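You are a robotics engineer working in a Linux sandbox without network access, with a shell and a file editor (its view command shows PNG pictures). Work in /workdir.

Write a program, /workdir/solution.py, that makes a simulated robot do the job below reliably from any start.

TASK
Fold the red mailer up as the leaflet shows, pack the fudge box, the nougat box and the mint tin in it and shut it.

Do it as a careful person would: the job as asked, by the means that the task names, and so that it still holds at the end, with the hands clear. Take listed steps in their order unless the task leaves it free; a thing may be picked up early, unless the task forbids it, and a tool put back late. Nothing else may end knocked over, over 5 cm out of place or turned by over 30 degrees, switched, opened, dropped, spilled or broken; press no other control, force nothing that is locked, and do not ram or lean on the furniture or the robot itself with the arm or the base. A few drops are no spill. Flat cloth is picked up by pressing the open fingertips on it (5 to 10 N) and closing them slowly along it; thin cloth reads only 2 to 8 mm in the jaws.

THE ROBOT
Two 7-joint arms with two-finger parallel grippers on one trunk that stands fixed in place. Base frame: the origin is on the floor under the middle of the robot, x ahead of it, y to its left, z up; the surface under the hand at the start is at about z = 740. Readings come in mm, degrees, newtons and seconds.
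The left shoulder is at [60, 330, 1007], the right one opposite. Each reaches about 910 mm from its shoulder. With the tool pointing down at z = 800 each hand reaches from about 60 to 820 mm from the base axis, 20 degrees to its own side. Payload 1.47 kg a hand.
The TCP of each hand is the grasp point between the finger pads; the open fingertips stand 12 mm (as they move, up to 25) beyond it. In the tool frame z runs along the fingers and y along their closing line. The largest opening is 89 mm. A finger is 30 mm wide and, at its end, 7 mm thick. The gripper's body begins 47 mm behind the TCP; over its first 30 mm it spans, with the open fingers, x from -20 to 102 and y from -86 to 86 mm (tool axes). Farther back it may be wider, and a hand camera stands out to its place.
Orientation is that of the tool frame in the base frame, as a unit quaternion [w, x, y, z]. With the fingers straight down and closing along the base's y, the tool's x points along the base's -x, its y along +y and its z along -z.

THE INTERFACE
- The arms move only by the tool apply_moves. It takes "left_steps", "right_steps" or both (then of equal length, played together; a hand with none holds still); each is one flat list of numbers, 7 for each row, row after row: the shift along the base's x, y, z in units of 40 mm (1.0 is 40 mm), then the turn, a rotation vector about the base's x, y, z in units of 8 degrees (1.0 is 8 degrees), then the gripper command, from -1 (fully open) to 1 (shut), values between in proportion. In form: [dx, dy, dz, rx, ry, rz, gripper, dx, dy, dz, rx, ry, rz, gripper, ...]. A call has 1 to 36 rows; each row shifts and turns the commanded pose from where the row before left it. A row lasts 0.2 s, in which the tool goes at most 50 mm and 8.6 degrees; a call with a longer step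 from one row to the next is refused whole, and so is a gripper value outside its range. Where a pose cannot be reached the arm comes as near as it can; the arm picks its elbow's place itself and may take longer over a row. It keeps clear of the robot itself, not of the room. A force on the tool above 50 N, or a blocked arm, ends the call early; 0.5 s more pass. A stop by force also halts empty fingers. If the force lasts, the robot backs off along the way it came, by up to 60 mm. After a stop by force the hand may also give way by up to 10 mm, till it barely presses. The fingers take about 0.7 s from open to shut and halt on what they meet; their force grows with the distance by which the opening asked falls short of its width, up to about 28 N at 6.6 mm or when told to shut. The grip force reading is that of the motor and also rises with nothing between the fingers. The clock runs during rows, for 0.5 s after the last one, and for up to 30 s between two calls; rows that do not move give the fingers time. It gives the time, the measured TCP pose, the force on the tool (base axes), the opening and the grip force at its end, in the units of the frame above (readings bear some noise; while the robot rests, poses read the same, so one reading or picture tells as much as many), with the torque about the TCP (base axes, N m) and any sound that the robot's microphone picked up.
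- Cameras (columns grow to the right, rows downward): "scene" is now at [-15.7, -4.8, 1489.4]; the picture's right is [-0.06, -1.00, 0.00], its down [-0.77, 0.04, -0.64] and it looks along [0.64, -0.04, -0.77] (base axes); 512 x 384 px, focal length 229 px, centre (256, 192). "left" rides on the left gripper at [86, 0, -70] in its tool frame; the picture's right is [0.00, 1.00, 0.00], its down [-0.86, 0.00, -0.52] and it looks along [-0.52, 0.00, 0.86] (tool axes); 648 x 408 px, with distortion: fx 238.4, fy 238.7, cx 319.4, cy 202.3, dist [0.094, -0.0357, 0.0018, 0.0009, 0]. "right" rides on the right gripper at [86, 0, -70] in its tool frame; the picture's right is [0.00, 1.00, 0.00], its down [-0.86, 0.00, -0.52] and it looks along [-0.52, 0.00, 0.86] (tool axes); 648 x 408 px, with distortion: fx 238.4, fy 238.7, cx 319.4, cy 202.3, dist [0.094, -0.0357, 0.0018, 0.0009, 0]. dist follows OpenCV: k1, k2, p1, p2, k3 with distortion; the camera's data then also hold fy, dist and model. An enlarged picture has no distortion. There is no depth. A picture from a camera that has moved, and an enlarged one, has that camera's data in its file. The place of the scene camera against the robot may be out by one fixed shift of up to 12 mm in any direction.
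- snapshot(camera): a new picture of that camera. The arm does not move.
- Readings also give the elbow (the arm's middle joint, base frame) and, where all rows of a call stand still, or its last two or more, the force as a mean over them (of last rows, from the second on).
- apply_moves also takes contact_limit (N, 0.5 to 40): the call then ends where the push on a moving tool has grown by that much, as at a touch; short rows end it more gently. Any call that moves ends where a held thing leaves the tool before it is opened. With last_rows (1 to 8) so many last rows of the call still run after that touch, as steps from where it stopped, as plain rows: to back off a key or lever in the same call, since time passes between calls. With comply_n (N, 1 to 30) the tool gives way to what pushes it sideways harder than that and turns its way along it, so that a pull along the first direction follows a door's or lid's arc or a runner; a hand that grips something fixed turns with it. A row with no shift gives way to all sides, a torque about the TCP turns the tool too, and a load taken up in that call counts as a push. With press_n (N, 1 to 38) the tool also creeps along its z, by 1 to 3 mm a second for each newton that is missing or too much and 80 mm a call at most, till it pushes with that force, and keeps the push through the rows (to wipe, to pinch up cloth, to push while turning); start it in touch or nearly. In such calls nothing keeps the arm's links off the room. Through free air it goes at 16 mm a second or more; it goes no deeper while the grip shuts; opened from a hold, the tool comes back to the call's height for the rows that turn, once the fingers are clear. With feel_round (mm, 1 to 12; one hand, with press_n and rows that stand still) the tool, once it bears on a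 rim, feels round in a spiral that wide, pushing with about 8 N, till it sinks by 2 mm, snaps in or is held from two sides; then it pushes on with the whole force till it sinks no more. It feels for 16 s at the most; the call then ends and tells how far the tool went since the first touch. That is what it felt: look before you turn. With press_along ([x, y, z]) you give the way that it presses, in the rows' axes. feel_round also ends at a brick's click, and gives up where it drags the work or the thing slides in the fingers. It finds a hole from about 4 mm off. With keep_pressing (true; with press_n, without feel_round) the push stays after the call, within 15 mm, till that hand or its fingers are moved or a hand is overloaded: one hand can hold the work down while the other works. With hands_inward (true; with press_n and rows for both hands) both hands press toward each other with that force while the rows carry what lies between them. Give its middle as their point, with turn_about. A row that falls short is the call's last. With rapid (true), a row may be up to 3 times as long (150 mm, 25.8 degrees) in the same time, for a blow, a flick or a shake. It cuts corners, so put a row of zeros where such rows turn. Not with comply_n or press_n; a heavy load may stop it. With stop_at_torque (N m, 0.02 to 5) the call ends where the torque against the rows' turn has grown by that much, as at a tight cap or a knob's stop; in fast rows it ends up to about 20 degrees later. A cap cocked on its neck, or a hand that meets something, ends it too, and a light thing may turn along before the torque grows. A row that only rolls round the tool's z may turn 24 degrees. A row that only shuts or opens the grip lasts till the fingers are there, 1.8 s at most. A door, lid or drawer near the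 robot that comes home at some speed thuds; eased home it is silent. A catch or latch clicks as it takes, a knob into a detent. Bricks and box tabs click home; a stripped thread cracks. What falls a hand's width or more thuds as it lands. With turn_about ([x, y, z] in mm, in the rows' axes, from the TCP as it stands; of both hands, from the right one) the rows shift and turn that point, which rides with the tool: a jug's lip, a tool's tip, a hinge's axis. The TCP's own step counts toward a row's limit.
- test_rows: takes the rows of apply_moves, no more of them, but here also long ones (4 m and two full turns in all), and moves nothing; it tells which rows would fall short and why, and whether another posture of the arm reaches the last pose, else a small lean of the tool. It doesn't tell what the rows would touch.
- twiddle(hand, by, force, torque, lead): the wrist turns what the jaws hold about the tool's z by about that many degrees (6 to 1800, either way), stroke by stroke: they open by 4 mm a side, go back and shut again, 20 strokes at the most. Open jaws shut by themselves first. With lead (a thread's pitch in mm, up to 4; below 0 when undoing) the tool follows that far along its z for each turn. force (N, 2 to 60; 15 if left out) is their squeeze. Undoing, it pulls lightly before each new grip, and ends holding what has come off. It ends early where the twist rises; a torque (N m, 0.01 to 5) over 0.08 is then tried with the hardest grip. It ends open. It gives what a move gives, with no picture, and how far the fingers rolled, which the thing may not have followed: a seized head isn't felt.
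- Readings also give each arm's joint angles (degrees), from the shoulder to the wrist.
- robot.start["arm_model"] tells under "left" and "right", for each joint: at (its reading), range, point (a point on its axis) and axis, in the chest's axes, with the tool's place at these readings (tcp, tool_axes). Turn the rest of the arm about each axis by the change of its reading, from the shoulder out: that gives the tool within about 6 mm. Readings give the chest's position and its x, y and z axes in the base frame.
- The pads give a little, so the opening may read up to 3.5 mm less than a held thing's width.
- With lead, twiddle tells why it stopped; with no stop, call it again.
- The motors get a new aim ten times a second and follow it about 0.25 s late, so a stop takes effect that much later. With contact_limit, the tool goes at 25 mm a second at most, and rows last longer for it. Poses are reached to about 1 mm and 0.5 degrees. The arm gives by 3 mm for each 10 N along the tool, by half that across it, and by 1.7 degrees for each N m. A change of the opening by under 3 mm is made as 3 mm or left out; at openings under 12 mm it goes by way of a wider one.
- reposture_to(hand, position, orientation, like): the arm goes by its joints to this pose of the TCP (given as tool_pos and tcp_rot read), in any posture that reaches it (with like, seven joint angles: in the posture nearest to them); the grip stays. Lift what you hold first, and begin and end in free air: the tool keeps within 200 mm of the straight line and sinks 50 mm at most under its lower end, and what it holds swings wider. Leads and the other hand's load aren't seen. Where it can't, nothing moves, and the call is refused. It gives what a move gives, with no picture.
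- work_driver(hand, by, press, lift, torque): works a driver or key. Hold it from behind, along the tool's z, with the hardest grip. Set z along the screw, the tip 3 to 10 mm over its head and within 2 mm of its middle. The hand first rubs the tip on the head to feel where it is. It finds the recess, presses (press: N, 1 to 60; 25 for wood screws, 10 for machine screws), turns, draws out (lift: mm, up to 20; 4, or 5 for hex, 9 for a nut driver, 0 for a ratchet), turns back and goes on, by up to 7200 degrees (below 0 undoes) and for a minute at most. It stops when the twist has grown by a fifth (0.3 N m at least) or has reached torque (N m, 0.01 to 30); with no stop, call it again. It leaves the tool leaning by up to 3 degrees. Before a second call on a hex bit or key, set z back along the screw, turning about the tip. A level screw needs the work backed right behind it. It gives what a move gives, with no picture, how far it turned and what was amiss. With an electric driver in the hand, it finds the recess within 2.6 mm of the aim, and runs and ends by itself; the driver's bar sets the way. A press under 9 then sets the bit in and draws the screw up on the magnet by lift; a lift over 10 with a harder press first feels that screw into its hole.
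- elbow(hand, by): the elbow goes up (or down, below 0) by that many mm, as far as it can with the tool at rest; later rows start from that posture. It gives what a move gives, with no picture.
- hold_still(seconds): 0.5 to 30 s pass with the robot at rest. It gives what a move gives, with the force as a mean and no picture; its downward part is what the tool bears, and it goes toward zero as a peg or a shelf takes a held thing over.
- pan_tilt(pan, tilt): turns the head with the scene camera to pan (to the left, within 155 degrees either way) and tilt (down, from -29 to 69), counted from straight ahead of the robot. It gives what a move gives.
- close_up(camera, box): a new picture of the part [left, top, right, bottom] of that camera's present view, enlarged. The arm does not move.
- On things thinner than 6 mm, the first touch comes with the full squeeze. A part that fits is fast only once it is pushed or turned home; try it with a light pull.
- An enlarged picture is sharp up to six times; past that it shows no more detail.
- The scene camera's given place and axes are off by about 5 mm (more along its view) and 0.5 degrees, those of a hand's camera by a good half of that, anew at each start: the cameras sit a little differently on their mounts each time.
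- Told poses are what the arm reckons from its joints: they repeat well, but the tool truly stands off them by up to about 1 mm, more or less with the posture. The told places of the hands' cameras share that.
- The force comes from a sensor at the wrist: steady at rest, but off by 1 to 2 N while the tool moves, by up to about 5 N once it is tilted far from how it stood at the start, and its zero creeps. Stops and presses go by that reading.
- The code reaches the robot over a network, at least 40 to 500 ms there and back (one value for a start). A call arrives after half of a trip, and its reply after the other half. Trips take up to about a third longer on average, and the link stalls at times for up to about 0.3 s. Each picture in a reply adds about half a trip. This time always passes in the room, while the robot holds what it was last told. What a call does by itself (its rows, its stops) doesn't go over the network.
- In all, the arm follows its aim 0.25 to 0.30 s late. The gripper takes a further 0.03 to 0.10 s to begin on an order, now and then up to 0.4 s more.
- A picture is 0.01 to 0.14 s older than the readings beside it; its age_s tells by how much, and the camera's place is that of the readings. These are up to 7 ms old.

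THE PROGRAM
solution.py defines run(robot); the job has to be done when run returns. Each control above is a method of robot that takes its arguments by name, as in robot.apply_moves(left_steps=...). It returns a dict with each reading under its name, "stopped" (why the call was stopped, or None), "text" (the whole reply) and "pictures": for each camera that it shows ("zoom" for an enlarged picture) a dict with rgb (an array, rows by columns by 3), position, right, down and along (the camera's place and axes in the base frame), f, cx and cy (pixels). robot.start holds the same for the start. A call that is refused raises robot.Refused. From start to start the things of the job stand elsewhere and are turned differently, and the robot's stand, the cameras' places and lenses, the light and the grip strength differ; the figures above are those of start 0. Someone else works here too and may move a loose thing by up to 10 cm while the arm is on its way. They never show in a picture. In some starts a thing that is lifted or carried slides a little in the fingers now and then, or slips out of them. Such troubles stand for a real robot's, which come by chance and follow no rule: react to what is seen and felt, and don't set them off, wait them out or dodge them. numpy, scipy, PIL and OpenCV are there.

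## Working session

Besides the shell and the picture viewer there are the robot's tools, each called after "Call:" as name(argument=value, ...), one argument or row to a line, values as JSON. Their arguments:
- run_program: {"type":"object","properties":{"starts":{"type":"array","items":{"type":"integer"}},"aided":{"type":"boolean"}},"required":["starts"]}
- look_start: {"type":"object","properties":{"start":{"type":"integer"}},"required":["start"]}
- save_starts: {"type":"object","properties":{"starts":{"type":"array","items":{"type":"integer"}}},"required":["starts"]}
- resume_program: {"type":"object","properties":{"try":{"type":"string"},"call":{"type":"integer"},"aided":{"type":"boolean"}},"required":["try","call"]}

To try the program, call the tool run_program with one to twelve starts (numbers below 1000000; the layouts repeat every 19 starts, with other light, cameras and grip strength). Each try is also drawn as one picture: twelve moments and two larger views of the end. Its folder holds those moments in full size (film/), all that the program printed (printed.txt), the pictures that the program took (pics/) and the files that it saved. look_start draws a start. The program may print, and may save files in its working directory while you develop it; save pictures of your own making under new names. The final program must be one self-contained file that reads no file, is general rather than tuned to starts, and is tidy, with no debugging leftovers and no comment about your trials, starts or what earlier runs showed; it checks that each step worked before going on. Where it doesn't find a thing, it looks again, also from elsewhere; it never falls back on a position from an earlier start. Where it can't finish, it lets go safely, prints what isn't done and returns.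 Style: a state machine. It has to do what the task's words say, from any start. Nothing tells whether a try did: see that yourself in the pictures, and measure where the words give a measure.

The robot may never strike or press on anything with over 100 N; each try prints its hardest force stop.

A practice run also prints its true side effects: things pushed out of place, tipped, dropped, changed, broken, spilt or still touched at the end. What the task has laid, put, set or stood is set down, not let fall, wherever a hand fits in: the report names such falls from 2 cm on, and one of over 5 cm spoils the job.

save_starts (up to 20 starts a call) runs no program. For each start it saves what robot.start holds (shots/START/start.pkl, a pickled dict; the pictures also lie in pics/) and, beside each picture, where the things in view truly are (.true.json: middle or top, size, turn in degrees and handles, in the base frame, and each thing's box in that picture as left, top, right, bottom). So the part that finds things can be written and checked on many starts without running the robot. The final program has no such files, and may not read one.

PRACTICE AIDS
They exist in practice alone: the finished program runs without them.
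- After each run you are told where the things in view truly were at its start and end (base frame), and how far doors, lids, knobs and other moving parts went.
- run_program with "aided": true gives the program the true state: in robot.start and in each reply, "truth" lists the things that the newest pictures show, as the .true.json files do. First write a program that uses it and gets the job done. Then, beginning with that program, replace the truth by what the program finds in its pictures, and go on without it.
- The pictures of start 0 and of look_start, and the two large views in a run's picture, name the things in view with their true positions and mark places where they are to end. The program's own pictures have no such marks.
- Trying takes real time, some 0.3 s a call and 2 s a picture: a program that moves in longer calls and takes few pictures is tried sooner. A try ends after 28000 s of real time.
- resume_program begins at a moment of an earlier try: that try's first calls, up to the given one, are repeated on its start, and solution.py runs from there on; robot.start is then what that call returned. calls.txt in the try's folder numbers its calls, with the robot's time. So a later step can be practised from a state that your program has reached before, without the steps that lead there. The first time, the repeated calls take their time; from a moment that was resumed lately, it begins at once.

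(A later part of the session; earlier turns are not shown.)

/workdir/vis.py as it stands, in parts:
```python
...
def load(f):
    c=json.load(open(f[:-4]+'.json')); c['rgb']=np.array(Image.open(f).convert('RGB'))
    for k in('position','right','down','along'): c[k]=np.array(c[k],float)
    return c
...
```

```bash
cd /workdir && cat src/vision.py
```

```text
# ---------------------------------------------------------------- shapes

CARD = 2.5
HALF_X, HALF_Y, WALL, LID = 46.5, 88.0, 58.0, 89.5


def band(near, far, half):
    return [(-half, near), (half, near), (half, far), (-half, far)]


def across(half_outline):
    """An outline from its left half."""
    return half_outline + [(x, -y) for x, y in reversed(half_outline)]


def arc(x, y, radius, start, end):
    return [(x + radius * cos(a), y + radius * sin(a)) for a in np.linspace(start, end, 6)]


def blank_panels():
    """name: (parent, a point of its crease, the way it lies from there, outline), in the flat blank's frame:
    origin under the floor's middle, X toward the lid, Y to the left."""
    ear = [(49.5, 85), (102, 85), (102, 102), (87, 127.5), (49.5, 127.5)]
    wing = [(188.5, 77), (172, 126), (144, 126), (133, 119), (123, 110), (115, 99), (110, 88), (107, 77)]
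    panels = {
        "floor": (None, (0, 0), (1, 0), band(-HALF_Y, HALF_Y, HALF_X)),
        "front wall": ("floor", (-HALF_X, 0), (-1, 0),
                       across([(-HALF_X, 85.3), (-104.5, 85.3)] + arc(-104.5, 0, 10, 90, 15))),
        "back wall": ("floor", (HALF_X, 0), (1, 0), across([(HALF_X, 85.3), (104.5, 85.3)])),
        "lid": ("back wall", (104.5, 0), (1, 0), across([(104.5, 77.5), (194, 77.5)])),
        "flap": ("lid", (194, 0), (1, 0), across([(194, 72.5)] + arc(226, 51.5, 21, 90, 0))),
    }
    for side, sign in (("left", 1), ("right", -1)):
        for name, parent, crease, outline in (
                ("front ear", "front wall", 85, [(-x, y) for x, y in ear]),
                ("back ear", "back wall", 85, ear),
                ("outer wall", "floor", HALF_Y, band(HALF_Y, 146.5, 48)),
                ("wall top", side + " outer wall", 146.5, band(146.5, 153, 44)),
                ("inner wall", side + " wall top", 153, [(-44, 153), (44, 153), (41, 209.5), (-41, 209.5)]),
                ("wing", "lid", 77, wing)):
            panels[f"{side} {name}"] = (parent, (0, sign * crease), (0, sign), [(x, sign * y) for x, y in outline])
    return panels


PANELS = blank_panels()


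def placed(state):
    return Frame((state["x"], state["y"], state["z"]), rot("z", state["yaw"]))


def anticlockwise(outline):
    outline = np.array(outline, float)
    return outline if cv2.contourArea(outline.astype(np.float32), True) > 0 else outline[::-1]


def mailer_faces(state):
    """Both faces of each panel, with the creases at the state's angles, in the base frame."""
    frames, faces = {None: placed(state)}, []
    for name, (parent, crease, (x, y), outline) in PANELS.items():
        frames[name] = frames[parent].turned((y, -x, 0), state.get(name, 0.0), (*crease, CARD / 2))
        flat = np.pad(anticlockwise(outline), ((0, 0), (0, 1)))
        faces += [frames[name].out(flat + (0, 0, CARD)), frames[name].out(flat[::-1])]
    return faces


def block_faces(size, frame):
    """The faces of a block that stands on the frame's origin."""
    foot = np.pad(np.array(band(-size[1] / 2, size[1] / 2, size[0] / 2)), ((0, 0), (0, 1)))
    top = foot + (0, 0, size[2])
    sides = [np.array([foot[k - 1], foot[k], top[k], top[k - 1]]) for k in range(4)]
    return [frame.out(face) for face in [top, foot[::-1]] + sides]


# ---------------------------------------------------------------- seeing

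# A tint weighs red, green and blue so that the sum is positive on that colour alone.
RED, GREEN, BLUE = (1.0, -2.45, 0.8), (-0.7, 1.0, -0.42), (-0.3, -0.6, 1.0)
MOUNT = ("shift right", "shift down", "shift along", "turn right", "turn down", "turn along")


class View:
    def __init__(self, camera, picture):
        self.camera = camera
        self.rgb = cv2.GaussianBlur(np.asarray(picture["rgb"], np.float32) + 3, (0, 0), 0.7)
        self.position = np.array(picture["position"], float)
        self.axes = np.array([picture["right"], picture["down"], picture["along"]], float).T
        self.focal = np.array([picture["f"], picture.get("fy", picture["f"])], float)
        self.centre = np.array([picture["cx"], picture["cy"]], float) - 0.5
        self.distortion = picture.get("dist", np.zeros(5))

    def project(self, points, state):
        """Pixels of base-frame points, with the camera set on its mount as the state has it."""
        mount = np.array([state.get((self.camera, name), 0.0) for name in MOUNT])
        axes = self.axes @ Rotation.from_rotvec(np.radians(mount[3:])).as_matrix()
        local = (points - self.position - self.axes @ mount[:3]) @ axes
        depth = np.maximum(local[..., 2], 1.0)
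        x, y = local[..., 0] / depth, local[..., 1] / depth
        k1, k2, p1, p2, k3 = self.distortion
        r2 = np.minimum(x * x + y * y, 2.8)
        radial = 1 + r2 * (k1 + r2 * (k2 + r2 * k3))
        bent = [x * radial + 2 * p1 * x * y + p2 * (r2 + 2 * x * x), y * radial + 2 * p2 * x * y + p1 * (r2 + 2 * y * y)]
        return np.clip(np.stack(bent, -1) * self.focal + self.centre, -5000, 5000)

    def level(self, tint):
        return self.rgb @ np.array(tint, np.float32)


def sample(image, pixels):
    """The image at a table of pixels; NaN outside it."""
    pixels = pixels.astype(np.float32)
    return cv2.remap(image.astype(np.float32), pixels[..., 0], pixels[..., 1], cv2.INTER_LINEAR,
                     borderMode=cv2.BORDER_CONSTANT, borderValue=(np.nan,) * 3)


def rim_weights(faces, spacing=5.0):
    """Points round the faces as a mix of their corners, and each point's face."""
    total, rows, owners, first = sum(map(len, faces)), [], [], 0
    for index, face in enumerate(faces):
        for k in range(len(face)):
            count = max(1, round(np.linalg.norm(face[k] - face[k - 1]) / spacing))
            part = (np.arange(count) + 0.5) / count
            mix = np.zeros((count, total))
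            mix[:, first + (k - 1) % len(face)], mix[:, first + k] = 1 - part, part
            rows.append(mix)
            owners += [index] * count
        first += len(face)
    return np.vstack(rows), np.array(owners)


def covering(view, pixels, owners):
    """1 where the faces with these rim pixels lie in the picture."""
    covered = np.zeros(view.rgb.shape[:2], np.float32)
    for index in np.unique(owners):
        cv2.fillPoly(covered, [np.round(pixels[owners == index] * 8).astype(np.int32)], 1, shift=3)
    return covered


def outline(view, state, faces, mix, owners):
    """Which rim points lie on the shape's outline in this view: their indices, pixels and outward normals."""
    corners = np.vstack(faces)
    pixels = view.project(mix @ corners, state)
    starts = np.cumsum([0] + [len(face) for face in faces])
    edges = np.vstack([np.roll(face, -1, 0) - face for face in faces])
    leaving = np.argmax((mix > 0) & (mix[:, np.concatenate(
        [np.roll(np.arange(a, b), -1) for a, b in zip(starts, starts[1:])])] > 0), 1)
    tangent = view.project(mix @ corners + 0.01 * edges[leaving], state) - pixels
    normals = tangent[:, ::-1] * (-1, 1) / (np.linalg.norm(tangent, axis=1, keepdims=True) + 1e-9)
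    facing = np.array([cv2.contourArea(pixels[owners == k].astype(np.float32), True) < 0 for k in range(len(faces))])[owners]
    beyond = sample(covering(view, pixels, owners), pixels[:, None] + normals[:, None] * np.array([[2.0], [3.5]]))
    chosen = np.flatnonzero(facing & (beyond.max(1) < 0.3))
    return chosen, pixels[chosen], normals[chosen]


def edge_offsets(view, tint, pixels, normals, reach):
    """How far along each normal the tint ends; NaN where it doesn't within reach."""
    steps = np.arange(-reach - 2.5, reach + 2.6, 0.5)
    line = pixels[:, None] + normals[:, None] * steps[:, None]
    level = sample(view.level(tint), line)
    drop = np.nan_to_num(level[:, 4:-6] - level[:, 6:-4])
    where = steps[5:-5]
    ends = (level[:, 1:-9] > 0) & (level[:, 9:-1] < 0)
    best = np.argmax(np.where(ends, drop / (1 + (where / reach) ** 2), -1), 1)
    rows = np.arange(len(pixels))
    before, peak, after = (drop[rows, np.clip(best + k, 0, len(where) - 1)] for k in (-1, 0, 1))
    fine = np.clip(0.25 * (after - before) / np.maximum(2 * peak - before - after, 1e-6), -0.5, 0.5)
    return np.where(ends[rows, best] & (peak > 0), where[best] + fine, np.nan)


def fit(views, shape, tint, guess, spread, reaches=(14, 10, 7, 5, 3, 3)):
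    """Fit shape(state) to the outline of the tinted area. Only the entries in `spread` change.

    Returns the state and the share of its outline that the pictures confirm.
    """
    names, widths = list(spread), np.array(list(spread.values()), float)
    mix, owners = rim_weights(shape(guess))

    def state_at(values):
        return {**guess, **{name: guess.get(name, 0.0) + change for name, change in zip(names, values * widths)}}

    values, share = np.zeros(len(names)), 0.0
    for reach in reaches:
        state = state_at(values)
        faces, matches, total = shape(state), [], 0
        for view in views:
            chosen, pixels, normals = outline(view, state, faces, mix, owners)
            if len(chosen):
                offsets = edge_offsets(view, tint, pixels, normals, reach)
                found = np.isfinite(offsets)
                total += len(chosen)
                matches.append((view, mix[chosen[found]], normals[found],
                                (pixels * normals).sum(1)[found] + offsets[found]))
        if sum(len(match[1]) for match in matches) < 12:
            return guess, 0.0

        def misses(at):
            trial = state_at(at)
            corners = np.vstack(shape(trial))
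            return np.concatenate([(view.project(rows @ corners, trial) * normals).sum(1) - target
                                   for view, rows, normals, target in matches])

        miss = misses(values)
        slopes = np.array([misses(values + 0.01 * unit) - miss for unit in np.eye(len(names))]).T / 0.01
        step = np.zeros(len(names))
        for _ in range(6):
            weights = 0.5 / (1 + ((miss + slopes @ step) / (0.3 * reach)) ** 2) ** 2
            step = -np.linalg.solve(slopes.T @ (slopes * weights[:, None]) + np.eye(len(names)),
                                    slopes.T @ (weights * miss) + values)
        values = values + step
        share = np.sum(np.abs(miss + slopes @ step) < 1.5) / total
    return state_at(values), share


def scan(views, fields, state, inside, rings, reach, step, yaws):
    """Slide points (in the state's frame) over the fields, round the state's place.

    Returns the state where the mean inside most exceeds that of every ring, and by how much.
    """
    shifts = np.stack(np.meshgrid(*(np.arange(-r, r + 1, step) for r in reach), [0.0]), -1).reshape(-1, 1, 3)
    best = (-np.inf, state)
    for yaw in yaws:
        def mean(points, merge):
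            places = placed({**state, "yaw": yaw}).out(points) + shifts
            seen = [sample(field, view.project(places, state)) for view, field in zip(views, fields)]
            return np.nan_to_num(merge.reduce(seen)).mean(1)

        scores = mean(inside, np.fmax) - np.max([mean(ring, np.fmin) for ring in rings] or [0], 0)
        k = int(np.argmax(scores))
        if scores[k] > best[0]:
            best = (scores[k], {**state, "x": state["x"] + shifts[k, 0, 0], "y": state["y"] + shifts[k, 0, 1], "yaw": yaw})
    return best[1], best[0]


def search_mailer(views, state, reach, turn):
    """Where the mailer, folded as in the state, lies wholly on red."""
    faces = mailer_faces({**state, "x": 0, "y": 0, "z": 0, "yaw": 0})[::2]
    rims = rim_weights(faces, 40.0)
    points = 0.8 * rims[0] @ np.vstack(faces) + 0.2 * np.array([faces[k].mean(0) for k in rims[1]])
    fields = [cv2.GaussianBlur((view.level(RED) > 0).astype(np.float32), (0, 0), 1) for view in views]
    state, _ = scan(views, fields, state, points, [], reach, 14, state["yaw"] + np.arange(-turn, turn + 1, 8))
    return scan(views, fields, state, points, [], (16, 16), 4, state["yaw"] + np.arange(-8, 9, 2))


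def likeliest_angle(views, state, crease, angles):
    """The angle of that crease at which the mailer's shape best covers the red in the pictures."""
    costs, reds = [], [view.level(RED) > 0 for view in views]
    for angle in angles:
        faces, cost = mailer_faces({**state, crease: angle}), 0.0
        mix, owners = rim_weights(faces, 15.0)
        for view, red in zip(views, reds):
            covered = covering(view, view.project(mix @ np.vstack(faces), state), owners)
            cost += 0.5 * np.sum(covered[~red]) - np.sum(covered[red])
        costs.append(cost + 2.5 * abs(angle - state.get(crease, 0.0)))
    return float(angles[int(np.argmin(costs))])


class Item:
    """A thing to pack; its tint is None if it is cream, which is merely paler than the wood."""

    def __init__(self, name, size, tint, slot):
        self.name, self.size, self.tint, self.slot = name, size, tint, slot
        self.state = None
        length, width, height = size
        self.inside = np.array([(x, y, height) for x in np.linspace(-1, 1, 5) * (length / 2 - 5)
                                for y in np.linspace(-1, 1, 3) * (width / 2 - 5)])
        steps = np.linspace(-0.4, 0.4, 4)
        self.rings = [np.array([(sign * (length / 2 + 8), k * width, height) for k in steps]) for sign in (1, -1)]
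        self.rings += [np.array([(k * length, sign * (width / 2 + 8), height) for k in steps]) for sign in (1, -1)]

    def field(self, view):
        """About 1 higher on this item's colour than on what may surround it."""
        if self.tint:
            return np.clip(0.5 + 25 * view.level(self.tint) / view.rgb.sum(2), 0, 1)
        paleness = np.log(view.rgb[..., 2] / view.rgb[..., 0])
        other = (view.level(GREEN) > 0) | (paleness > -0.2) | (view.rgb.sum(2) < 150)
        other = cv2.dilate(other.astype(np.uint8), np.ones((3, 3))) > 0
        wood = np.median(paleness[~other & (view.level(RED) < 0)])
        return np.where(other, 0, np.maximum(paleness - wood, -0.1) / 0.25)

    def search(self, views, around, reach):
        """Find the item within `reach` of the state `around`, which also gives the height that it stands at."""
        found = []
        for view in views:
            field = [cv2.GaussianBlur(self.field(view), (0, 0), 1)]
            state, _ = scan([view], field, around, self.inside, self.rings, reach, 7, np.arange(-90, 90, 12))
            state, score = scan([view], field, state, self.inside, self.rings, (8, 8), 2, state["yaw"] + np.arange(-9, 10, 3))
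            if score > 0.25:
                state, share = fit([view], lambda at: block_faces(self.size, placed(at)), self.contrast(view, state, placed(state)),
                                   state, {"x": 4, "y": 4, "yaw": 6}, (6, 4, 3, 3))
                found += [(min(score, 0.8) * share, state)] if share > 0.5 else []
        if found:
            self.state = max(found, key=lambda entry: entry[0])[1]
        return bool(found)

    def contrast(self, view, state, frame):
        """The tint that tells the item, standing on that frame, from what surrounds it."""
        def colour(points):
            seen = sample(view.rgb, view.project(frame.out(points), state)[None])[0]
            middle = np.nanmedian(seen / np.linalg.norm(seen, axis=1, keepdims=True), 0)
            return middle / np.linalg.norm(middle)

        return colour(self.inside) - colour(np.vstack(self.rings))
```

```bash
cd /workdir && cat fake.py sim.py b.sh src/dev.py last.sh e.py
```

```text
"""Offline stand-in: kinematics only."""
import pickle, numpy as np
from scipy.spatial.transform import Rotation as Ro
CH=np.array([0,0,1007.])
def rodr(a,t):
    K=np.array([[0,-a[2],a[1]],[a[2],0,-a[0]],[-a[1],a[0],0]]); return np.eye(3)+np.sin(t)*K+(1-np.cos(t))*K@K
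class Arm:
    def __init__(s,m):
        s.at=np.array(m['at']); s.rng=np.array(m['range']); s.pt=np.array(m['point'])+CH; s.ax=np.array(m['axis']); s.ax/=np.linalg.norm(s.ax,axis=1)[:,None]
        s.tcp=np.array(m['tcp'])+CH; s.R0=Ro.from_matrix(np.array(m['tool_axes']).T).as_matrix(); s.q=s.at.copy(); s.p,s.R=s.fk(s.q)[:2]; s.op=88.9
    def fk(s,q):
        R=np.eye(3); t=np.zeros(3); P=[];A=[]
        for k in range(7):
            p=R@s.pt[k]+t; a=R@s.ax[k]; P.append(p); A.append(a)
            D=rodr(a,np.radians(q[k]-s.at[k])); R=D@R; t=D@(t-p)+p
        return R@s.tcp+t,R@s.R0,np.array(P),np.array(A)
    def ik(s,q,p,R,like=None,n=30):
        q=q.copy()
        for it in range(n):
            cp,cR,P,A=s.fk(q); e=np.r_[(p-cp)/1000,Ro.from_matrix(R@cR.T).as_rotvec()*.3]
            if np.abs(e).max()<2e-5 and (like is None or it>n-8): break
            Jm=np.vstack([np.cross(A,cp-P).T/1000,A.T*.3]); free=np.ones(7,bool)
            e=e*min(1,.08/np.linalg.norm(e))
            for _ in range(4):
                Jf=Jm*free; Pi=Jf.T@np.linalg.inv(Jf@Jf.T+1e-5*np.eye(6)); d=np.degrees(Pi@e)
                if like is not None and it<n-10: d+=(np.diag(free*1.)-Pi@Jf)@np.clip((like-q)*.3,-8,8)
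                bad=free&(((q<=s.rng[:,0])&(d<0))|((q>=s.rng[:,1])&(d>0)))
                if not bad.any(): break
                free&=~bad
            q=np.clip(q+d,s.rng[:,0],s.rng[:,1])
        cp,cR,_,_=s.fk(q)
        return q,np.linalg.norm(p-cp)+np.degrees(np.linalg.norm(Ro.from_matrix(R@cR.T).as_rotvec()))
class Fake:
    class Refused(Exception): pass
    def __init__(s,start):
        s.s0=pickle.load(open(f'/workdir/shots/{start}/start.pkl','rb')); s.arm={h:Arm(s.s0['arm_model'][h]) for h in('left','right')}
        s.clock=0; s.trace=[]; s.tag=''; s.start={**s.s0,**s.reply(),'pictures':s.s0['pictures']}
    def reply(s):
        r={'stopped':None,'text':'','clock':s.clock,'pictures':{}}
        for h,a in s.arm.items():
            x,y,z,w=Ro.from_matrix(a.R).as_quat()
            r.update({h+'_tool_pos':a.p.copy(),h+'_tcp_rot':[w,x,y,z],h+'_opening':a.op,h+'_grasp_force':0,h+'_ft_force':np.zeros(3),h+'_joint angles':a.q.copy()})
        return r
    def note(s,err):
        s.trace.append((s.tag,{h:(a.q.copy(),a.p.copy(),a.R.copy(),a.op,err.get(h,0)) for h,a in s.arm.items()}))
    def apply_moves(s,**kw):
        rows={h:np.reshape(kw[h+'_steps'],(-1,7)) for h in s.arm if h+'_steps' in kw}
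        for k in range(len(next(iter(rows.values())))):
            err={}
            for h,r in rows.items():
                a=s.arm[h]; a.p=a.p+r[k,:3]*40; a.R=Ro.from_rotvec(np.radians(r[k,3:6]*8)).as_matrix()@a.R; a.op=(1-r[k,6])*88.9/2
                a.q,err[h]=a.ik(a.q,a.p,a.R)
            s.note(err); s.clock+=.2
        s.clock+=.7
        return s.reply()
    def reposture_to(s,hand,position,orientation,like):
        a=s.arm[hand]; w,x,y,z=orientation; a.p=np.array(position); a.R=Ro.from_quat([x,y,z,w]).as_matrix(); like=np.array(like,float)
        a.q,e=a.ik(like,a.p,a.R,like,80); s.note({hand:e}); s.clock+=3
        return s.reply()
    def hold_still(s,seconds): s.clock+=seconds; return s.reply()
    def snapshot(s,camera): return s.reply()
    def close_up(s,**k): return s.reply()
    def pan_tilt(s,**k): return s.reply()
"""Offline run of the job on the kinematic fake: joint margins, reach, hand gaps."""
import sys,json,glob
for f in('core','vision','job'): exec(open(f'src/{f}.py').read())
d=open('src/dev.py').read(); exec(d[d.index('def hand_boxes'):d.index('class Spy')])
from fake import *
E=[425,265,468,412,375,478,268,388,315,360,420,262,428,378,315,412,320,268,378]
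def truth(s):
    T={}
    for f in glob.glob(f'shots/{s}/pics/*.true.json'):
        for t in json.load(open(f))['things']: T[t['name']]=t
    return T
def simulate(s):
    global fit,search_mailer
    F=Fake(s); T=truth(s); m=T['red mailer']; J=Job(F); A=J.arms
    true=dict(x=m['centre'][0],y=m['centre'][1],z=740.,yaw=m['yaw']+90)
    J.snap=lambda c:None
    search_mailer=lambda *a:(dict(true),1); fit=lambda v,sh,t,g,*a:(g,1)
    J.measure=lambda g,cr:({**{c:0. for c in cr},**g},1)
    def isearch(it):
        def f(views,around,reach):
            t=T[it.name]; it.state=dict(x=t['centre'][0],y=t['centre'][1],z=740.,yaw=t['yaw']) if reach[0]>30 else {**J.mailer,'y':J.mailer['y']+43*it.slot}; return True
        return f
    for it in J.items: it.search=isearch(it)
    def press(hand,pose,by,frame=None): J.go(hand,[pose.moved((0,0,10)),pose.moved(by)],frame,step=5)
    J.press=press
    g0=A.grip
    def grip(h,o): g0(h,o); return max(o,3)
    A.grip=grip
    def feel(hand,frame):
        p=Pose((-190,120,-14),tool(-90),0); J.go(hand,[p.moved((0,0,100)),p,p.moved((40,0,0)),p.moved((30,0,100))],frame); return np.array([E[s]-frame.origin[0],120,0])
    J.feel_edge=feel
    state='survey'
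    while state!='done':
        F.tag=state; nxt=getattr(J,state)()
        if state=='fold_right_side': J.mailer['back wall']=89.
        if state=='fold_left_ears': J.mailer['back wall']=70.
        state=nxt
    return F,J
LO=np.array([-175,-116,-175,-3,-175,-95,-175]); HI=np.array([175,118,175,181,175,178,175])
if __name__=='__main__':
  gaps='g' in sys.argv
  for s in [int(a) for a in sys.argv[1:] if a!='g'] or range(19):
    F,J=simulate(s); out={}
    for k,(tag,tr) in enumerate(F.trace):
        for h,(q,p,R,op,err) in tr.items():
            mg=np.minimum(q-LO,HI-q); o=out.setdefault((tag,h[0]),dict(m=999,e=0,r=999,z=9999,w=999))
            if mg.min()<o['m']: o['m']=mg.min(); o['j']=f'q{mg.argmin()+1}={q[mg.argmin()]:.0f}'
            o['e']=max(o['e'],err); P=F.arm[h].fk(q)[2]
            o['r']=min(o['r'],np.hypot(*(P[4]-P[0])[:2])); o['z']=min(o['z'],P[3][2],P[4][2]); o['w']=min(o['w'],abs(q[5]))
        if gaps and k%4==0:
            g=hand_gap(*[(t[1],t[2],t[3]) for t in tr.values()]); o=out[tag,'l']; o['g']=min(o.get('g',999),g)
    print(s,np.round(J.bench.origin[:2]),f'{F.clock:.0f}s',' | '.join(f"{t} {h} "+' '.join([o['j']]*int(o['m']<6)+[f"ERR{o['e']:.0f}"]*int(o['e']>1)+[f"r{o['r']:.0f}"]*int(o['r']<130)+[f"z{o['z']:.0f}"]*int(o['z']<810)+[f"gap{o.get('g',0):.0f}"]*int(o.get('g',99)<10)) for (t,h),o in out.items() if o['m']<6 or o['e']>1 or o['r']<130 or o['z']<810 or o.get('g',99)<10),flush=True)
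cat src/core.py src/mech.py src/dev.py ${1:-e.py} > solution.py && python3 -m py_compile solution.py

# ================================================================ DEV ONLY
import json, time
np.set_printoptions(suppress=True, linewidth=200)
def log(*a):
    open('log.txt','a').write(' '.join(str(np.round(x,1)) if isinstance(x,(np.ndarray,float)) else str(x) for x in a)+'\n')
def hand_boxes(op):
    t=tip_length(op); w=52+34*op/89; B=[]
    for s in (1,-1):
        for x,y0,y1,z0,z1 in ((15.5,op/2,op/2+6,t-40,t),(8.5,op/2,op/2+13,t-55,t-8.5),(17,max(op/2-5,0),w,-80,t-58),(12,op/2,op/2+26,t-60,t-44)):
            B.append(((-x,min(s*y0,s*y1),z0),(x,max(s*y0,s*y1),z1)))
    B+=[((-20,-50,-77),(20,50,-47)),((-37,-50,-150),(37,50,-77)),((68,-22,-105),(103,22,-62)),((36,-15,-128),(90,15,-100)),((-56,-25,-120),(-32,25,-80)),((-42,-42,-290),(42,42,-150))]
    return np.array(B,float)
def box_pts(B,st=7):
    P=[]
    for lo,hi in B:
        g=[np.linspace(a,b,max(2,int((b-a)/st)+1)) for a,b in zip(lo,hi)]
        G=np.stack(np.meshgrid(*g,indexing='ij'),-1).reshape(-1,3)
        P.append(G[(np.isclose(G,lo)|np.isclose(G,hi)).sum(1)>=2])
    return np.vstack(P)
def box_dist(P,B):
    d=np.maximum(B[None,:,0]-P[:,None],P[:,None]-B[None,:,1])
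    return (np.linalg.norm(np.maximum(d,0),axis=2)+np.minimum(d.max(2),0)).min()
def hand_gap(a,b):
    Ba,Bb=hand_boxes(a[2]),hand_boxes(b[2])
    return min(box_dist((box_pts(Ba)@a[1].T+a[0]-b[0])@b[1],Bb),box_dist((box_pts(Bb)@b[1].T+b[0]-a[0])@a[1],Ba))
class Spy:
    def __init__(s,r):
        s.r=r; s.n=0; s.start=r.start; s.Refused=r.Refused; s.T={}; s.new={}; s.take(r.start); s.clock=0
    def take(s,rep):
        if rep.get('truth'):
            s.new={t['name']:t for t in rep['truth']}; s.T.update(s.new)
        s.clock=rep.get('clock',getattr(s,'clock',0))
    def __getattr__(s,k):
        f=getattr(s.r,k)
        def g(**kw):
            rep=f(**kw); s.n+=1; s.take(rep)
            if rep.get('stopped') and 'contact_limit' not in kw: log(f'#{s.n} STOP',str(rep['stopped'])[:90])
            for l in rep.get('text','').split('\n'):
                if 'sound' in l or 'click' in l or 'thud' in l or ('reach' in l and 'joints allow' not in l): log(f'#{s.n}',l[:200])
            for h in ('left','right'):
                q=rep.get(h+'_joint angles')
                if q is not None and k=='apply_moves' and h+'_steps' in kw:
                    q=np.array(q); m=np.minimum(q-np.array([-175,-116,-175,-3,-175,-95,-175]),np.array([175,118,175,181,175,178,175])-q)
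                    open('q.txt','a').write(f'{s.n} {h} {np.round(q).astype(int).tolist()}\n')
                    if m.min()<12: log(f'#{s.n} JOINT',h,np.round(q).astype(int))
            return rep
        return g
    def angles(s):
        return ' '.join(f"{''.join(w[0] for w in n.split()[2:]) if n!='red mailer lid' else 'lid'}={t['now']:.0f}" for n,t in sorted(s.new.items()) if 'now' in t)
_play=Arms.play
def play(self,marks,touch):
    cur={h:(h.position,h.axes,h.opening) for h in self.hands}; g=1e9
    for m in marks[::2]+marks[-1:]:
        cur.update(m); g=min(g,hand_gap(*cur.values()))
    if g<8: log(f'#{self.robot.n+1} HAND GAP',float(g))
    if g<-3: raise Trouble('hands would collide')
    return _play(self,marks,touch)
Arms.play=play
def st(J,tag=''):
    A=J.arms
    log(f'#{A.robot.n}',tag,*[x for h in A.hands for x in (h.name[0].upper(),A.tip(h,J.box),A.force(h,J.box),float(A.read(h,'opening')))])
def qs(J): log('   q',*[np.round(J.arms.read(h,'joint angles')).astype(int) for h in J.arms.hands])
def see(J,cam='left',setbox=False,tag=''):
    r=J.arms.robot
    if cam=='scene':
        if not hasattr(J,'sc'): J.sc=(r.start.get('pictures') or {}).get('scene') or r.snapshot(camera='scene')['pictures']['scene']
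        c=J.sc; d=J.box.out((20,0,40))-c['position']; z=d@c['along']; u=c['f']*d@c['right']/z+c['cx']; v=c['f']*d@c['down']/z+c['cy']; k=190*c['f']/z
        r.close_up(camera='scene',box=[int(u-k),int(v-k*.75),int(u+k),int(v+k*.75)])
    else: r.snapshot(camera=cam)
    t=r.new.get('red mailer')
    if t:
        log(f'#{r.n} see',tag,'off',J.box.into(t['centre']),float(t['yaw']+90-J.box.yaw),'tilt',t['tilt'],r.angles())
        if setbox: J.box=Frame(t['centre'][:2]+[740.],rot('z',t['yaw']+90))
    else: log(f'#{r.n} see',tag,r.angles())
d=$(ls -d runs/* | tail -1); cat $d/log.txt | tr -s ' '; tail -5 $d/printed.txt
fs=$(ls $d/pics/*.png | grep -v '/000_' | tail -${2:-12}); [ -n "$fs" ] && python3 mont.py pics/m.png ${1:-3} $fs
python3 -c "
from PIL import Image
i=Image.open('pics/m.png'); i.thumbnail((1900,1500)); i.save('pics/m.png')"
def run(robot):
    try: main(robot)
    except Trouble as e: log('TROUBLE',e)
def main(robot):
    J=Job(Spy(robot)); A=J.arms; T=A.robot.T; L,R=A.left,A.right
    J.box=Frame((431+2,-1.5,740)); see(J,'left',setbox=True); see(J,'right',setbox=True)
    bw=89.3; lid=-0.5
    J.fold_lid_parts(bw,bw+lid); qs(J)
    see(J,'right',setbox=True)
    bw=T['red mailer back wall']['now']
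    J.shut_lid(bw,bw+T['red mailer lid']['now'])
```

```bash
cd /workdir && sed -n 290,315p src/job.py; python3 sim.py
```

```text
            goal = Frame(box.origin + 1.1 * shift * (1, 1, 0), rot("z", box.yaw + np.clip(1.1 * turn, -40, 40)))
            self.go(self.left, press.moved((0, 0, 60)))
            self.press(self.left, press, (0, 0, -5.5))
            self.go(self.left, press.moved((0, 0, -5.5)), goal, step=8, turn=2.5)
            self.go(self.left, press.moved((0, 0, 40)), goal, step=10)
            self.mailer.update(x=self.bench.origin[0], y=self.bench.origin[1], yaw=box.yaw + np.clip(turn, -36, 36))
        raise Trouble("the blank doesn't stay at the table's edge")

    # -- states: folding

    def raise_front_wall(self):
        holder, lifter = self.left, self.right
        self.look("front wall")
        first = max(0.0, self.mailer["front wall"] - 8)
        if first == 0 and np.linalg.norm(self.bench.into(self.box.origin)[:2]) > 12:
            return "align"
        hold, start = Pose((17, -30, CARD), tool(0, 35), 70, (15, 0, 0)), under_front_wall(first)
        self.arms.move(self.box, {holder: [hold.moved((0, 80, 110)), hold.moved((0, 0, 20))],
                                  lifter: [start.moved((-25, 60, 110)), start.moved((-25, 0, 30))]})
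        self.press(holder, hold, (-4, 0, -9))
        self.go(lifter, [start.moved((-20, 0, 0)), start.moved((-4, 0, 0))], step=8)
        self.go(lifter, [under_front_wall(a) for a in (10, 20, 35, 55, 75, 95, 115, 128, 138) if a > first], step=5)
        self.arms.wait(8)
        self.go(lifter, [under_front_wall(a) for a in (120, 100, 80, 65)] + [under_front_wall(65).moved(draw=50)], step=10)
        self.go(holder, hold.moved((0, 0, 30)), step=10)
        self.arms.move(self.box, {holder: hold.moved((0, 80, 110)), lifter: start.moved((-25, 80, 130))})
0 [497. -32.] 545s fold_left_ears l q7=-175 | fold_right_side r q1=-175 ERR99 | fold_left_side l q7=-175 ERR79 | fold_left_side r q3=170 | pack l q1=175 | pack r q3=175 | fold_lid_parts r q1=-169 | shut_lid l q1=175
1 [337.  22.] 546s find_edge l q4=180 | raise_front_wall r q4=181 ERR46 r102 | raise_back_wall l q4=180 r118 | raise_back_wall r q4=175 | fold_left_ears r q2=-116 | fold_right_ears l q4=181 | fold_right_ears r q6=178 | right_back_wall r q6=178 | fold_right_side r q6=178 ERR646 r54 | fold_left_side r q1=175 ERR387 r17 | pack r q1=175 ERR651 r17 | fold_lid_parts l q2=118 | fold_lid_parts r q6=-95 z755 | shut_lid r q6=-93 z755
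2 [540.   0.] 546s survey r ERR10 | align l ERR77 | raise_front_wall l q4=-3 ERR301 | raise_back_wall l q4=-3 ERR213 | fold_left_ears l q4=-3 ERR203 | fold_right_ears l q4=-3 ERR216 | right_back_wall l q4=-3 | fold_right_side l q4=-3 ERR174 | fold_right_side r q7=-175 | fold_left_side l q4=-3 ERR218 | pack l q4=-3 ERR173 | fold_lid_parts l q4=-3 ERR173 | shut_lid l q4=-3 ERR178
3 [484. -27.] 544s raise_front_wall r q3=175 | fold_left_side l q7=-175
4 [447.   1.] 547s raise_back_wall r q7=-170 | fold_left_ears l q7=-175 | fold_left_side l q7=-175 | pack l q1=172 | pack r q7=-175
5 [550.   0.] 544s raise_front_wall l q2=118 ERR381 z747 | raise_front_wall r q3=175 | raise_back_wall l q4=-3 ERR168 | fold_left_side l q2=115 | pack l q2=115 | fold_lid_parts l q2=118
6 [340. 101.] 544s survey l q7=-171 | find_edge l q4=181 ERR4 r121 | align r q4=175 | raise_back_wall l q4=178 | raise_back_wall r q7=-175 ERR11 | fold_left_ears r q2=118 ERR11 | fold_right_ears l q4=181 r127 | fold_right_ears r q2=118 ERR56 | fold_right_side r q7=-175 | fold_left_side l q2=118 | pack l q2=118 | pack r q3=175 | fold_lid_parts l q2=118 | fold_lid_parts r q7=-171 | shut_lid r q7=-170
7 [460.  85.] 546s raise_front_wall r q3=175 | fold_left_side l q7=-175 | pack l q7=-175 ERR60 | fold_lid_parts l q2=118
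8 [387. -14.] 545s raise_front_wall r q4=179 r119 | fold_right_side r q7=-175 | fold_left_side l q7=-175 | pack l q1=175 ERR6 | fold_lid_parts r q7=-169
9 [432. 114.] 546s raise_front_wall r q3=175 | fold_left_side l q1=-175 ERR44 | pack l q7=-175 ERR387 | fold_lid_parts l q2=118
10 [492. 104.] 546s survey r q4=-3 ERR108 | find_edge r q4=-3 ERR151 | align r q4=-3 ERR214 | raise_front_wall r q4=-3 ERR258 | raise_back_wall r q4=-3 ERR234 | fold_left_ears r q4=-3 ERR224 | fold_right_ears r q4=-3 ERR228 | right_back_wall r q4=-3 ERR211 | fold_right_side r q4=-3 ERR211 | fold_left_side l q7=-175 | fold_left_side r q4=-3 ERR211 | pack l q7=-175 ERR819 r46 | pack r q4=-3 ERR211 | fold_lid_parts l q3=-175 ERR113 | fold_lid_parts r q4=-3 ERR211 | shut_lid l q3=-175 ERR163
11 [334.  94.] 547s align l q4=180 r106 | raise_front_wall r q4=176 | raise_back_wall l q4=177 | fold_right_ears l q4=181 r102 | fold_right_side r q7=-175 | fold_left_side l q7=-175 | fold_left_side r q4=175 | pack r q3=171 | fold_lid_parts r q7=-171 | shut_lid r q7=-175
12 [ 500. -120.] 546s raise_front_wall l q4=-3 ERR987 | raise_back_wall l q3=-175 ERR298 z730 | fold_left_ears l q3=-175 ERR221 | fold_right_ears l q3=-175 ERR216 | right_back_wall l q3=-175 | fold_right_side l q3=-175 ERR170 | fold_right_side r q7=-175 | fold_left_side l q3=-175 ERR204 | pack l q3=-175 ERR204 | pack r q7=-175 | fold_lid_parts l q3=-175 ERR204 | fold_lid_parts r q1=170 | shut_lid l q3=-175 ERR204
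13 [450.  32.] 547s align r q4=175 | raise_back_wall r q7=-173 | fold_left_ears l q7=-175 | fold_right_side r q7=-175 | fold_left_side l q7=-175 | pack l q7=-175 ERR59 | fold_lid_parts l q2=118
14 [387.   0.] 546s align l q4=177 | raise_front_wall r q4=177 | fold_right_side r q7=-175 | pack r q1=175 ERR15 | fold_lid_parts l q2=114
15 [484.  47.] 544s raise_front_wall r q3=175 | fold_left_side l q7=-175 | pack l q7=-175
16 [392. -57.] 543s raise_front_wall r q4=181 ERR4 r106 | fold_right_side r q7=-175 | pack r q7=-175 ERR25
17 [340.   0.] 547s align r q4=181 r103 | raise_front_wall r q4=181 ERR12 r96 | raise_back_wall r q2=-115 | fold_left_ears r q2=-116 | fold_right_ears l q4=177 | fold_right_ears r q2=-116 ERR24 | right_back_wall r q2=-116 ERR24 | fold_right_side r q2=-116 ERR174 r119 | fold_left_side l q7=-175 | pack r q7=-175 | fold_lid_parts r q7=-175 | shut_lid r q7=-175
18 [450.  46.] 546s raise_front_wall r q3=175
```

```bash
cd /workdir && python3 - <<'E'
import pickle,numpy as np,json,glob
np.set_printoptions(suppress=True,linewidth=200,precision=2)
s=pickle.load(open('shots/0/start.pkl','rb'))
for h in('left','right'):
    m=s['arm_model'][h]
    for k in m: print(h,k,np.array(m[k]).round(2).tolist())
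E=[425,265,468,412,375,478,268,388,315,360,420,262,428,378,315,412,320,268,378]
for s in range(19):
    T={}
    for f in glob.glob(f'shots/{s}/pics/*.true.json'):
        for t in json.load(open(f))['things']: T[t['name']]=t
    print(s,E[s],' '.join(f"{n[:6]}({T[n]['centre'][0]-E[s]:.0f},{T[n]['centre'][1]:.0f},{T[n]['yaw']:.0f})" for n in T if 'centre' in T[n] and not n.startswith('red mailer ')))
E
cat runs/034*/q.txt 2>/dev/null | head -5; ls runs | tail -5; nproc
```

```text
left at [29.01, 0.65, 4.97, 109.29, -0.1, 70.04, -145.88]
left range [[-175.0, 175.0], [-116.0, 118.0], [-175.0, 175.0], [-3.0, 181.0], [-175.0, 175.0], [-95.0, 178.0], [-175.0, 175.0]]
left point [[60.0, 330.0, 0.0], [60.0, 330.0, 0.0], [62.9, 328.4, 293.0], [106.4, 299.1, 292.4], [395.4, 104.3, 248.4], [395.4, 104.3, 248.4], [458.4, 61.9, 151.5]]
left axis [[0.0, 0.0, -1.0], [0.48, 0.87, 0.0], [-0.01, 0.01, -1.0], [0.56, 0.83, -0.0], [-0.78, 0.53, 0.34], [0.56, 0.83, 0.0], [-0.0, -0.0, 1.0]]
3 left [108, -88, -109, 133, 10, 31, -115]
3 right [99, -67, -84, 125, -23, 52, -64]
4 left [110, -89, -108, 133, 10, 30, -115]
5 left [110, -89, -109, 133, 10, 30, -115]
6 right [165, -39, -112, 93, -36, 75, -29]
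030_start4
031_start4
032_start4
033_start4
034_start4
2Traceback (most recent call last):
  File "<stdin>", line 6, in <module>
numpy._core._exceptions._UFuncOutputCastingError: Cannot cast ufunc 'multiply' output from dtype('float64') to dtype('bool') with casting rule 'same_kind'
```

```bash
cd /workdir && python3 - <<'E'
import pickle,numpy as np,json,glob
np.set_printoptions(suppress=True,linewidth=200,precision=2)
s=pickle.load(open('shots/0/start.pkl','rb'))
for h in('left','right'):
    m=s['arm_model'][h]
    for k in m:
        if h=='right' or k in('tcp','tool_axes'): print(h,k,m[k])
E=[425,265,468,412,375,478,268,388,315,360,420,262,428,378,315,412,320,268,378]
for s in range(19):
    T={}
    for f in glob.glob(f'shots/{s}/pics/*.true.json'):
        for t in json.load(open(f))['things']: T[t['name']]=t
    print(s,E[s],' '.join(f"{n[:6]}({T[n]['centre'][0]-E[s]:.0f},{T[n]['centre'][1]:.0f},{T[n].get('yaw',0):.0f})" for n in sorted(T) if 'centre' in T[n] and not n.startswith('red mailer ')))
E
```

```text
left tcp [458.5, 61.9, 1.7]
left tool_axes [[-1.0, -0.0019, -0.0007], [-0.0019, 1.0, 0.0004], [0.0007, 0.0004, -1.0]]
right at [77.65, -35.6, -44.14, 120.87, -24.08, 86.56, -139.27]
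right range [[-175.0, 175.0], [-116.0, 118.0], [-175.0, 175.0], [-3.0, 181.0], [-175.0, 175.0], [-95.0, 178.0], [-175.0, 175.0]]
right point [[60.0, -330.0, 0.0], [60.0, -330.0, 0.0], [23.5, -496.6, 238.2], [65.8, -474.5, 260.2], [348.1, -271.9, 310.8], [348.1, -271.9, 310.8], [405.8, -222.2, 213.9]]
right axis [[0.0, 0.0, 1.0], [-0.9769, 0.2138, 0.0], [-0.1245, -0.5687, 0.8131], [-0.58, 0.7066, 0.4054], [0.7549, 0.6532, -0.0586], [-0.6545, 0.7561, -0.0021], [0.0024, -0.0007, -1.0]]
right slides [False, False, False, False, False, False, False]
right tcp [406.1, -222.3, 64.1]
right tool_axes [[-1.0, -0.0026, -0.0024], [-0.0026, 1.0, -0.0007], [0.0024, -0.0007, -1.0]]
0 425 fudge (101,-341,-114) mint t(237,-312,-104) nougat(192,229,-164) red ma(126,-67,-79)
1 265 fudge (148,-302,-68) mint t(219,-297,-87) nougat(196,348,115) red ma(134,102,-100)
2 468 fudge (147,-322,-95) mint t(220,-303,-104) nougat(178,319,-166) red ma(145,40,-122)
3 412 fudge (123,-343,-77) mint t(237,-315,-87) nougat(182,241,24) red ma(161,-34,-70)
4 375 fudge (113,-294,-120) mint t(209,-289,-118) nougat(204,291,122) red ma(92,-27,-93)
5 478 fudge (102,-343,-88) mint t(222,-335,-85) nougat(200,312,-101) red ma(113,-35,-94)
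6 268 fudge (133,-189,-92) mint t(205,-203,-75) nougat(171,406,-97) red ma(133,128,-112)
7 388 fudge (96,-205,-111) mint t(188,-227,-102) nougat(146,370,127) red ma(141,65,-79)
8 315 fudge (140,-304,-104) mint t(207,-293,-88) nougat(210,245,-11) red ma(124,17,-86)
9 360 fudge (121,-186,-91) mint t(244,-176,-75) nougat(220,400,-35) red ma(184,131,-73)
10 420 fudge (105,-186,-83) mint t(211,-201,-87) nougat(151,409,-44) red ma(149,166,-64)
11 262 fudge (149,-196,-106) mint t(225,-202,-96) nougat(176,388,122) red ma(147,70,-67)
12 428 fudge (127,-413,-98) mint t(195,-404,-103) nougat(179,144,-82) red ma(139,-141,-75)
13 378 fudge (150,-239,-83) mint t(220,-278,-96) nougat(188,282,-47) red ma(117,27,-122)
14 315 fudge (126,-323,-105) mint t(242,-292,-65) nougat(197,300,-103) red ma(189,36,-57)
15 412 fudge (119,-244,-72) mint t(214,-243,-71) nougat(198,345,-167) red ma(139,105,-57)
16 320 fudge (154,-360,-75) mint t(242,-366,-97) nougat(194,213,67) red ma(99,-51,-95)
17 268 fudge (103,-323,-124) mint t(196,-312,-68) nougat(211,314,-9) red ma(154,-78,-117)
18 378 fudge (115,-278,-96) mint t(197,-260,-102) nougat(172,365,1) red ma(140,126,-64)
```

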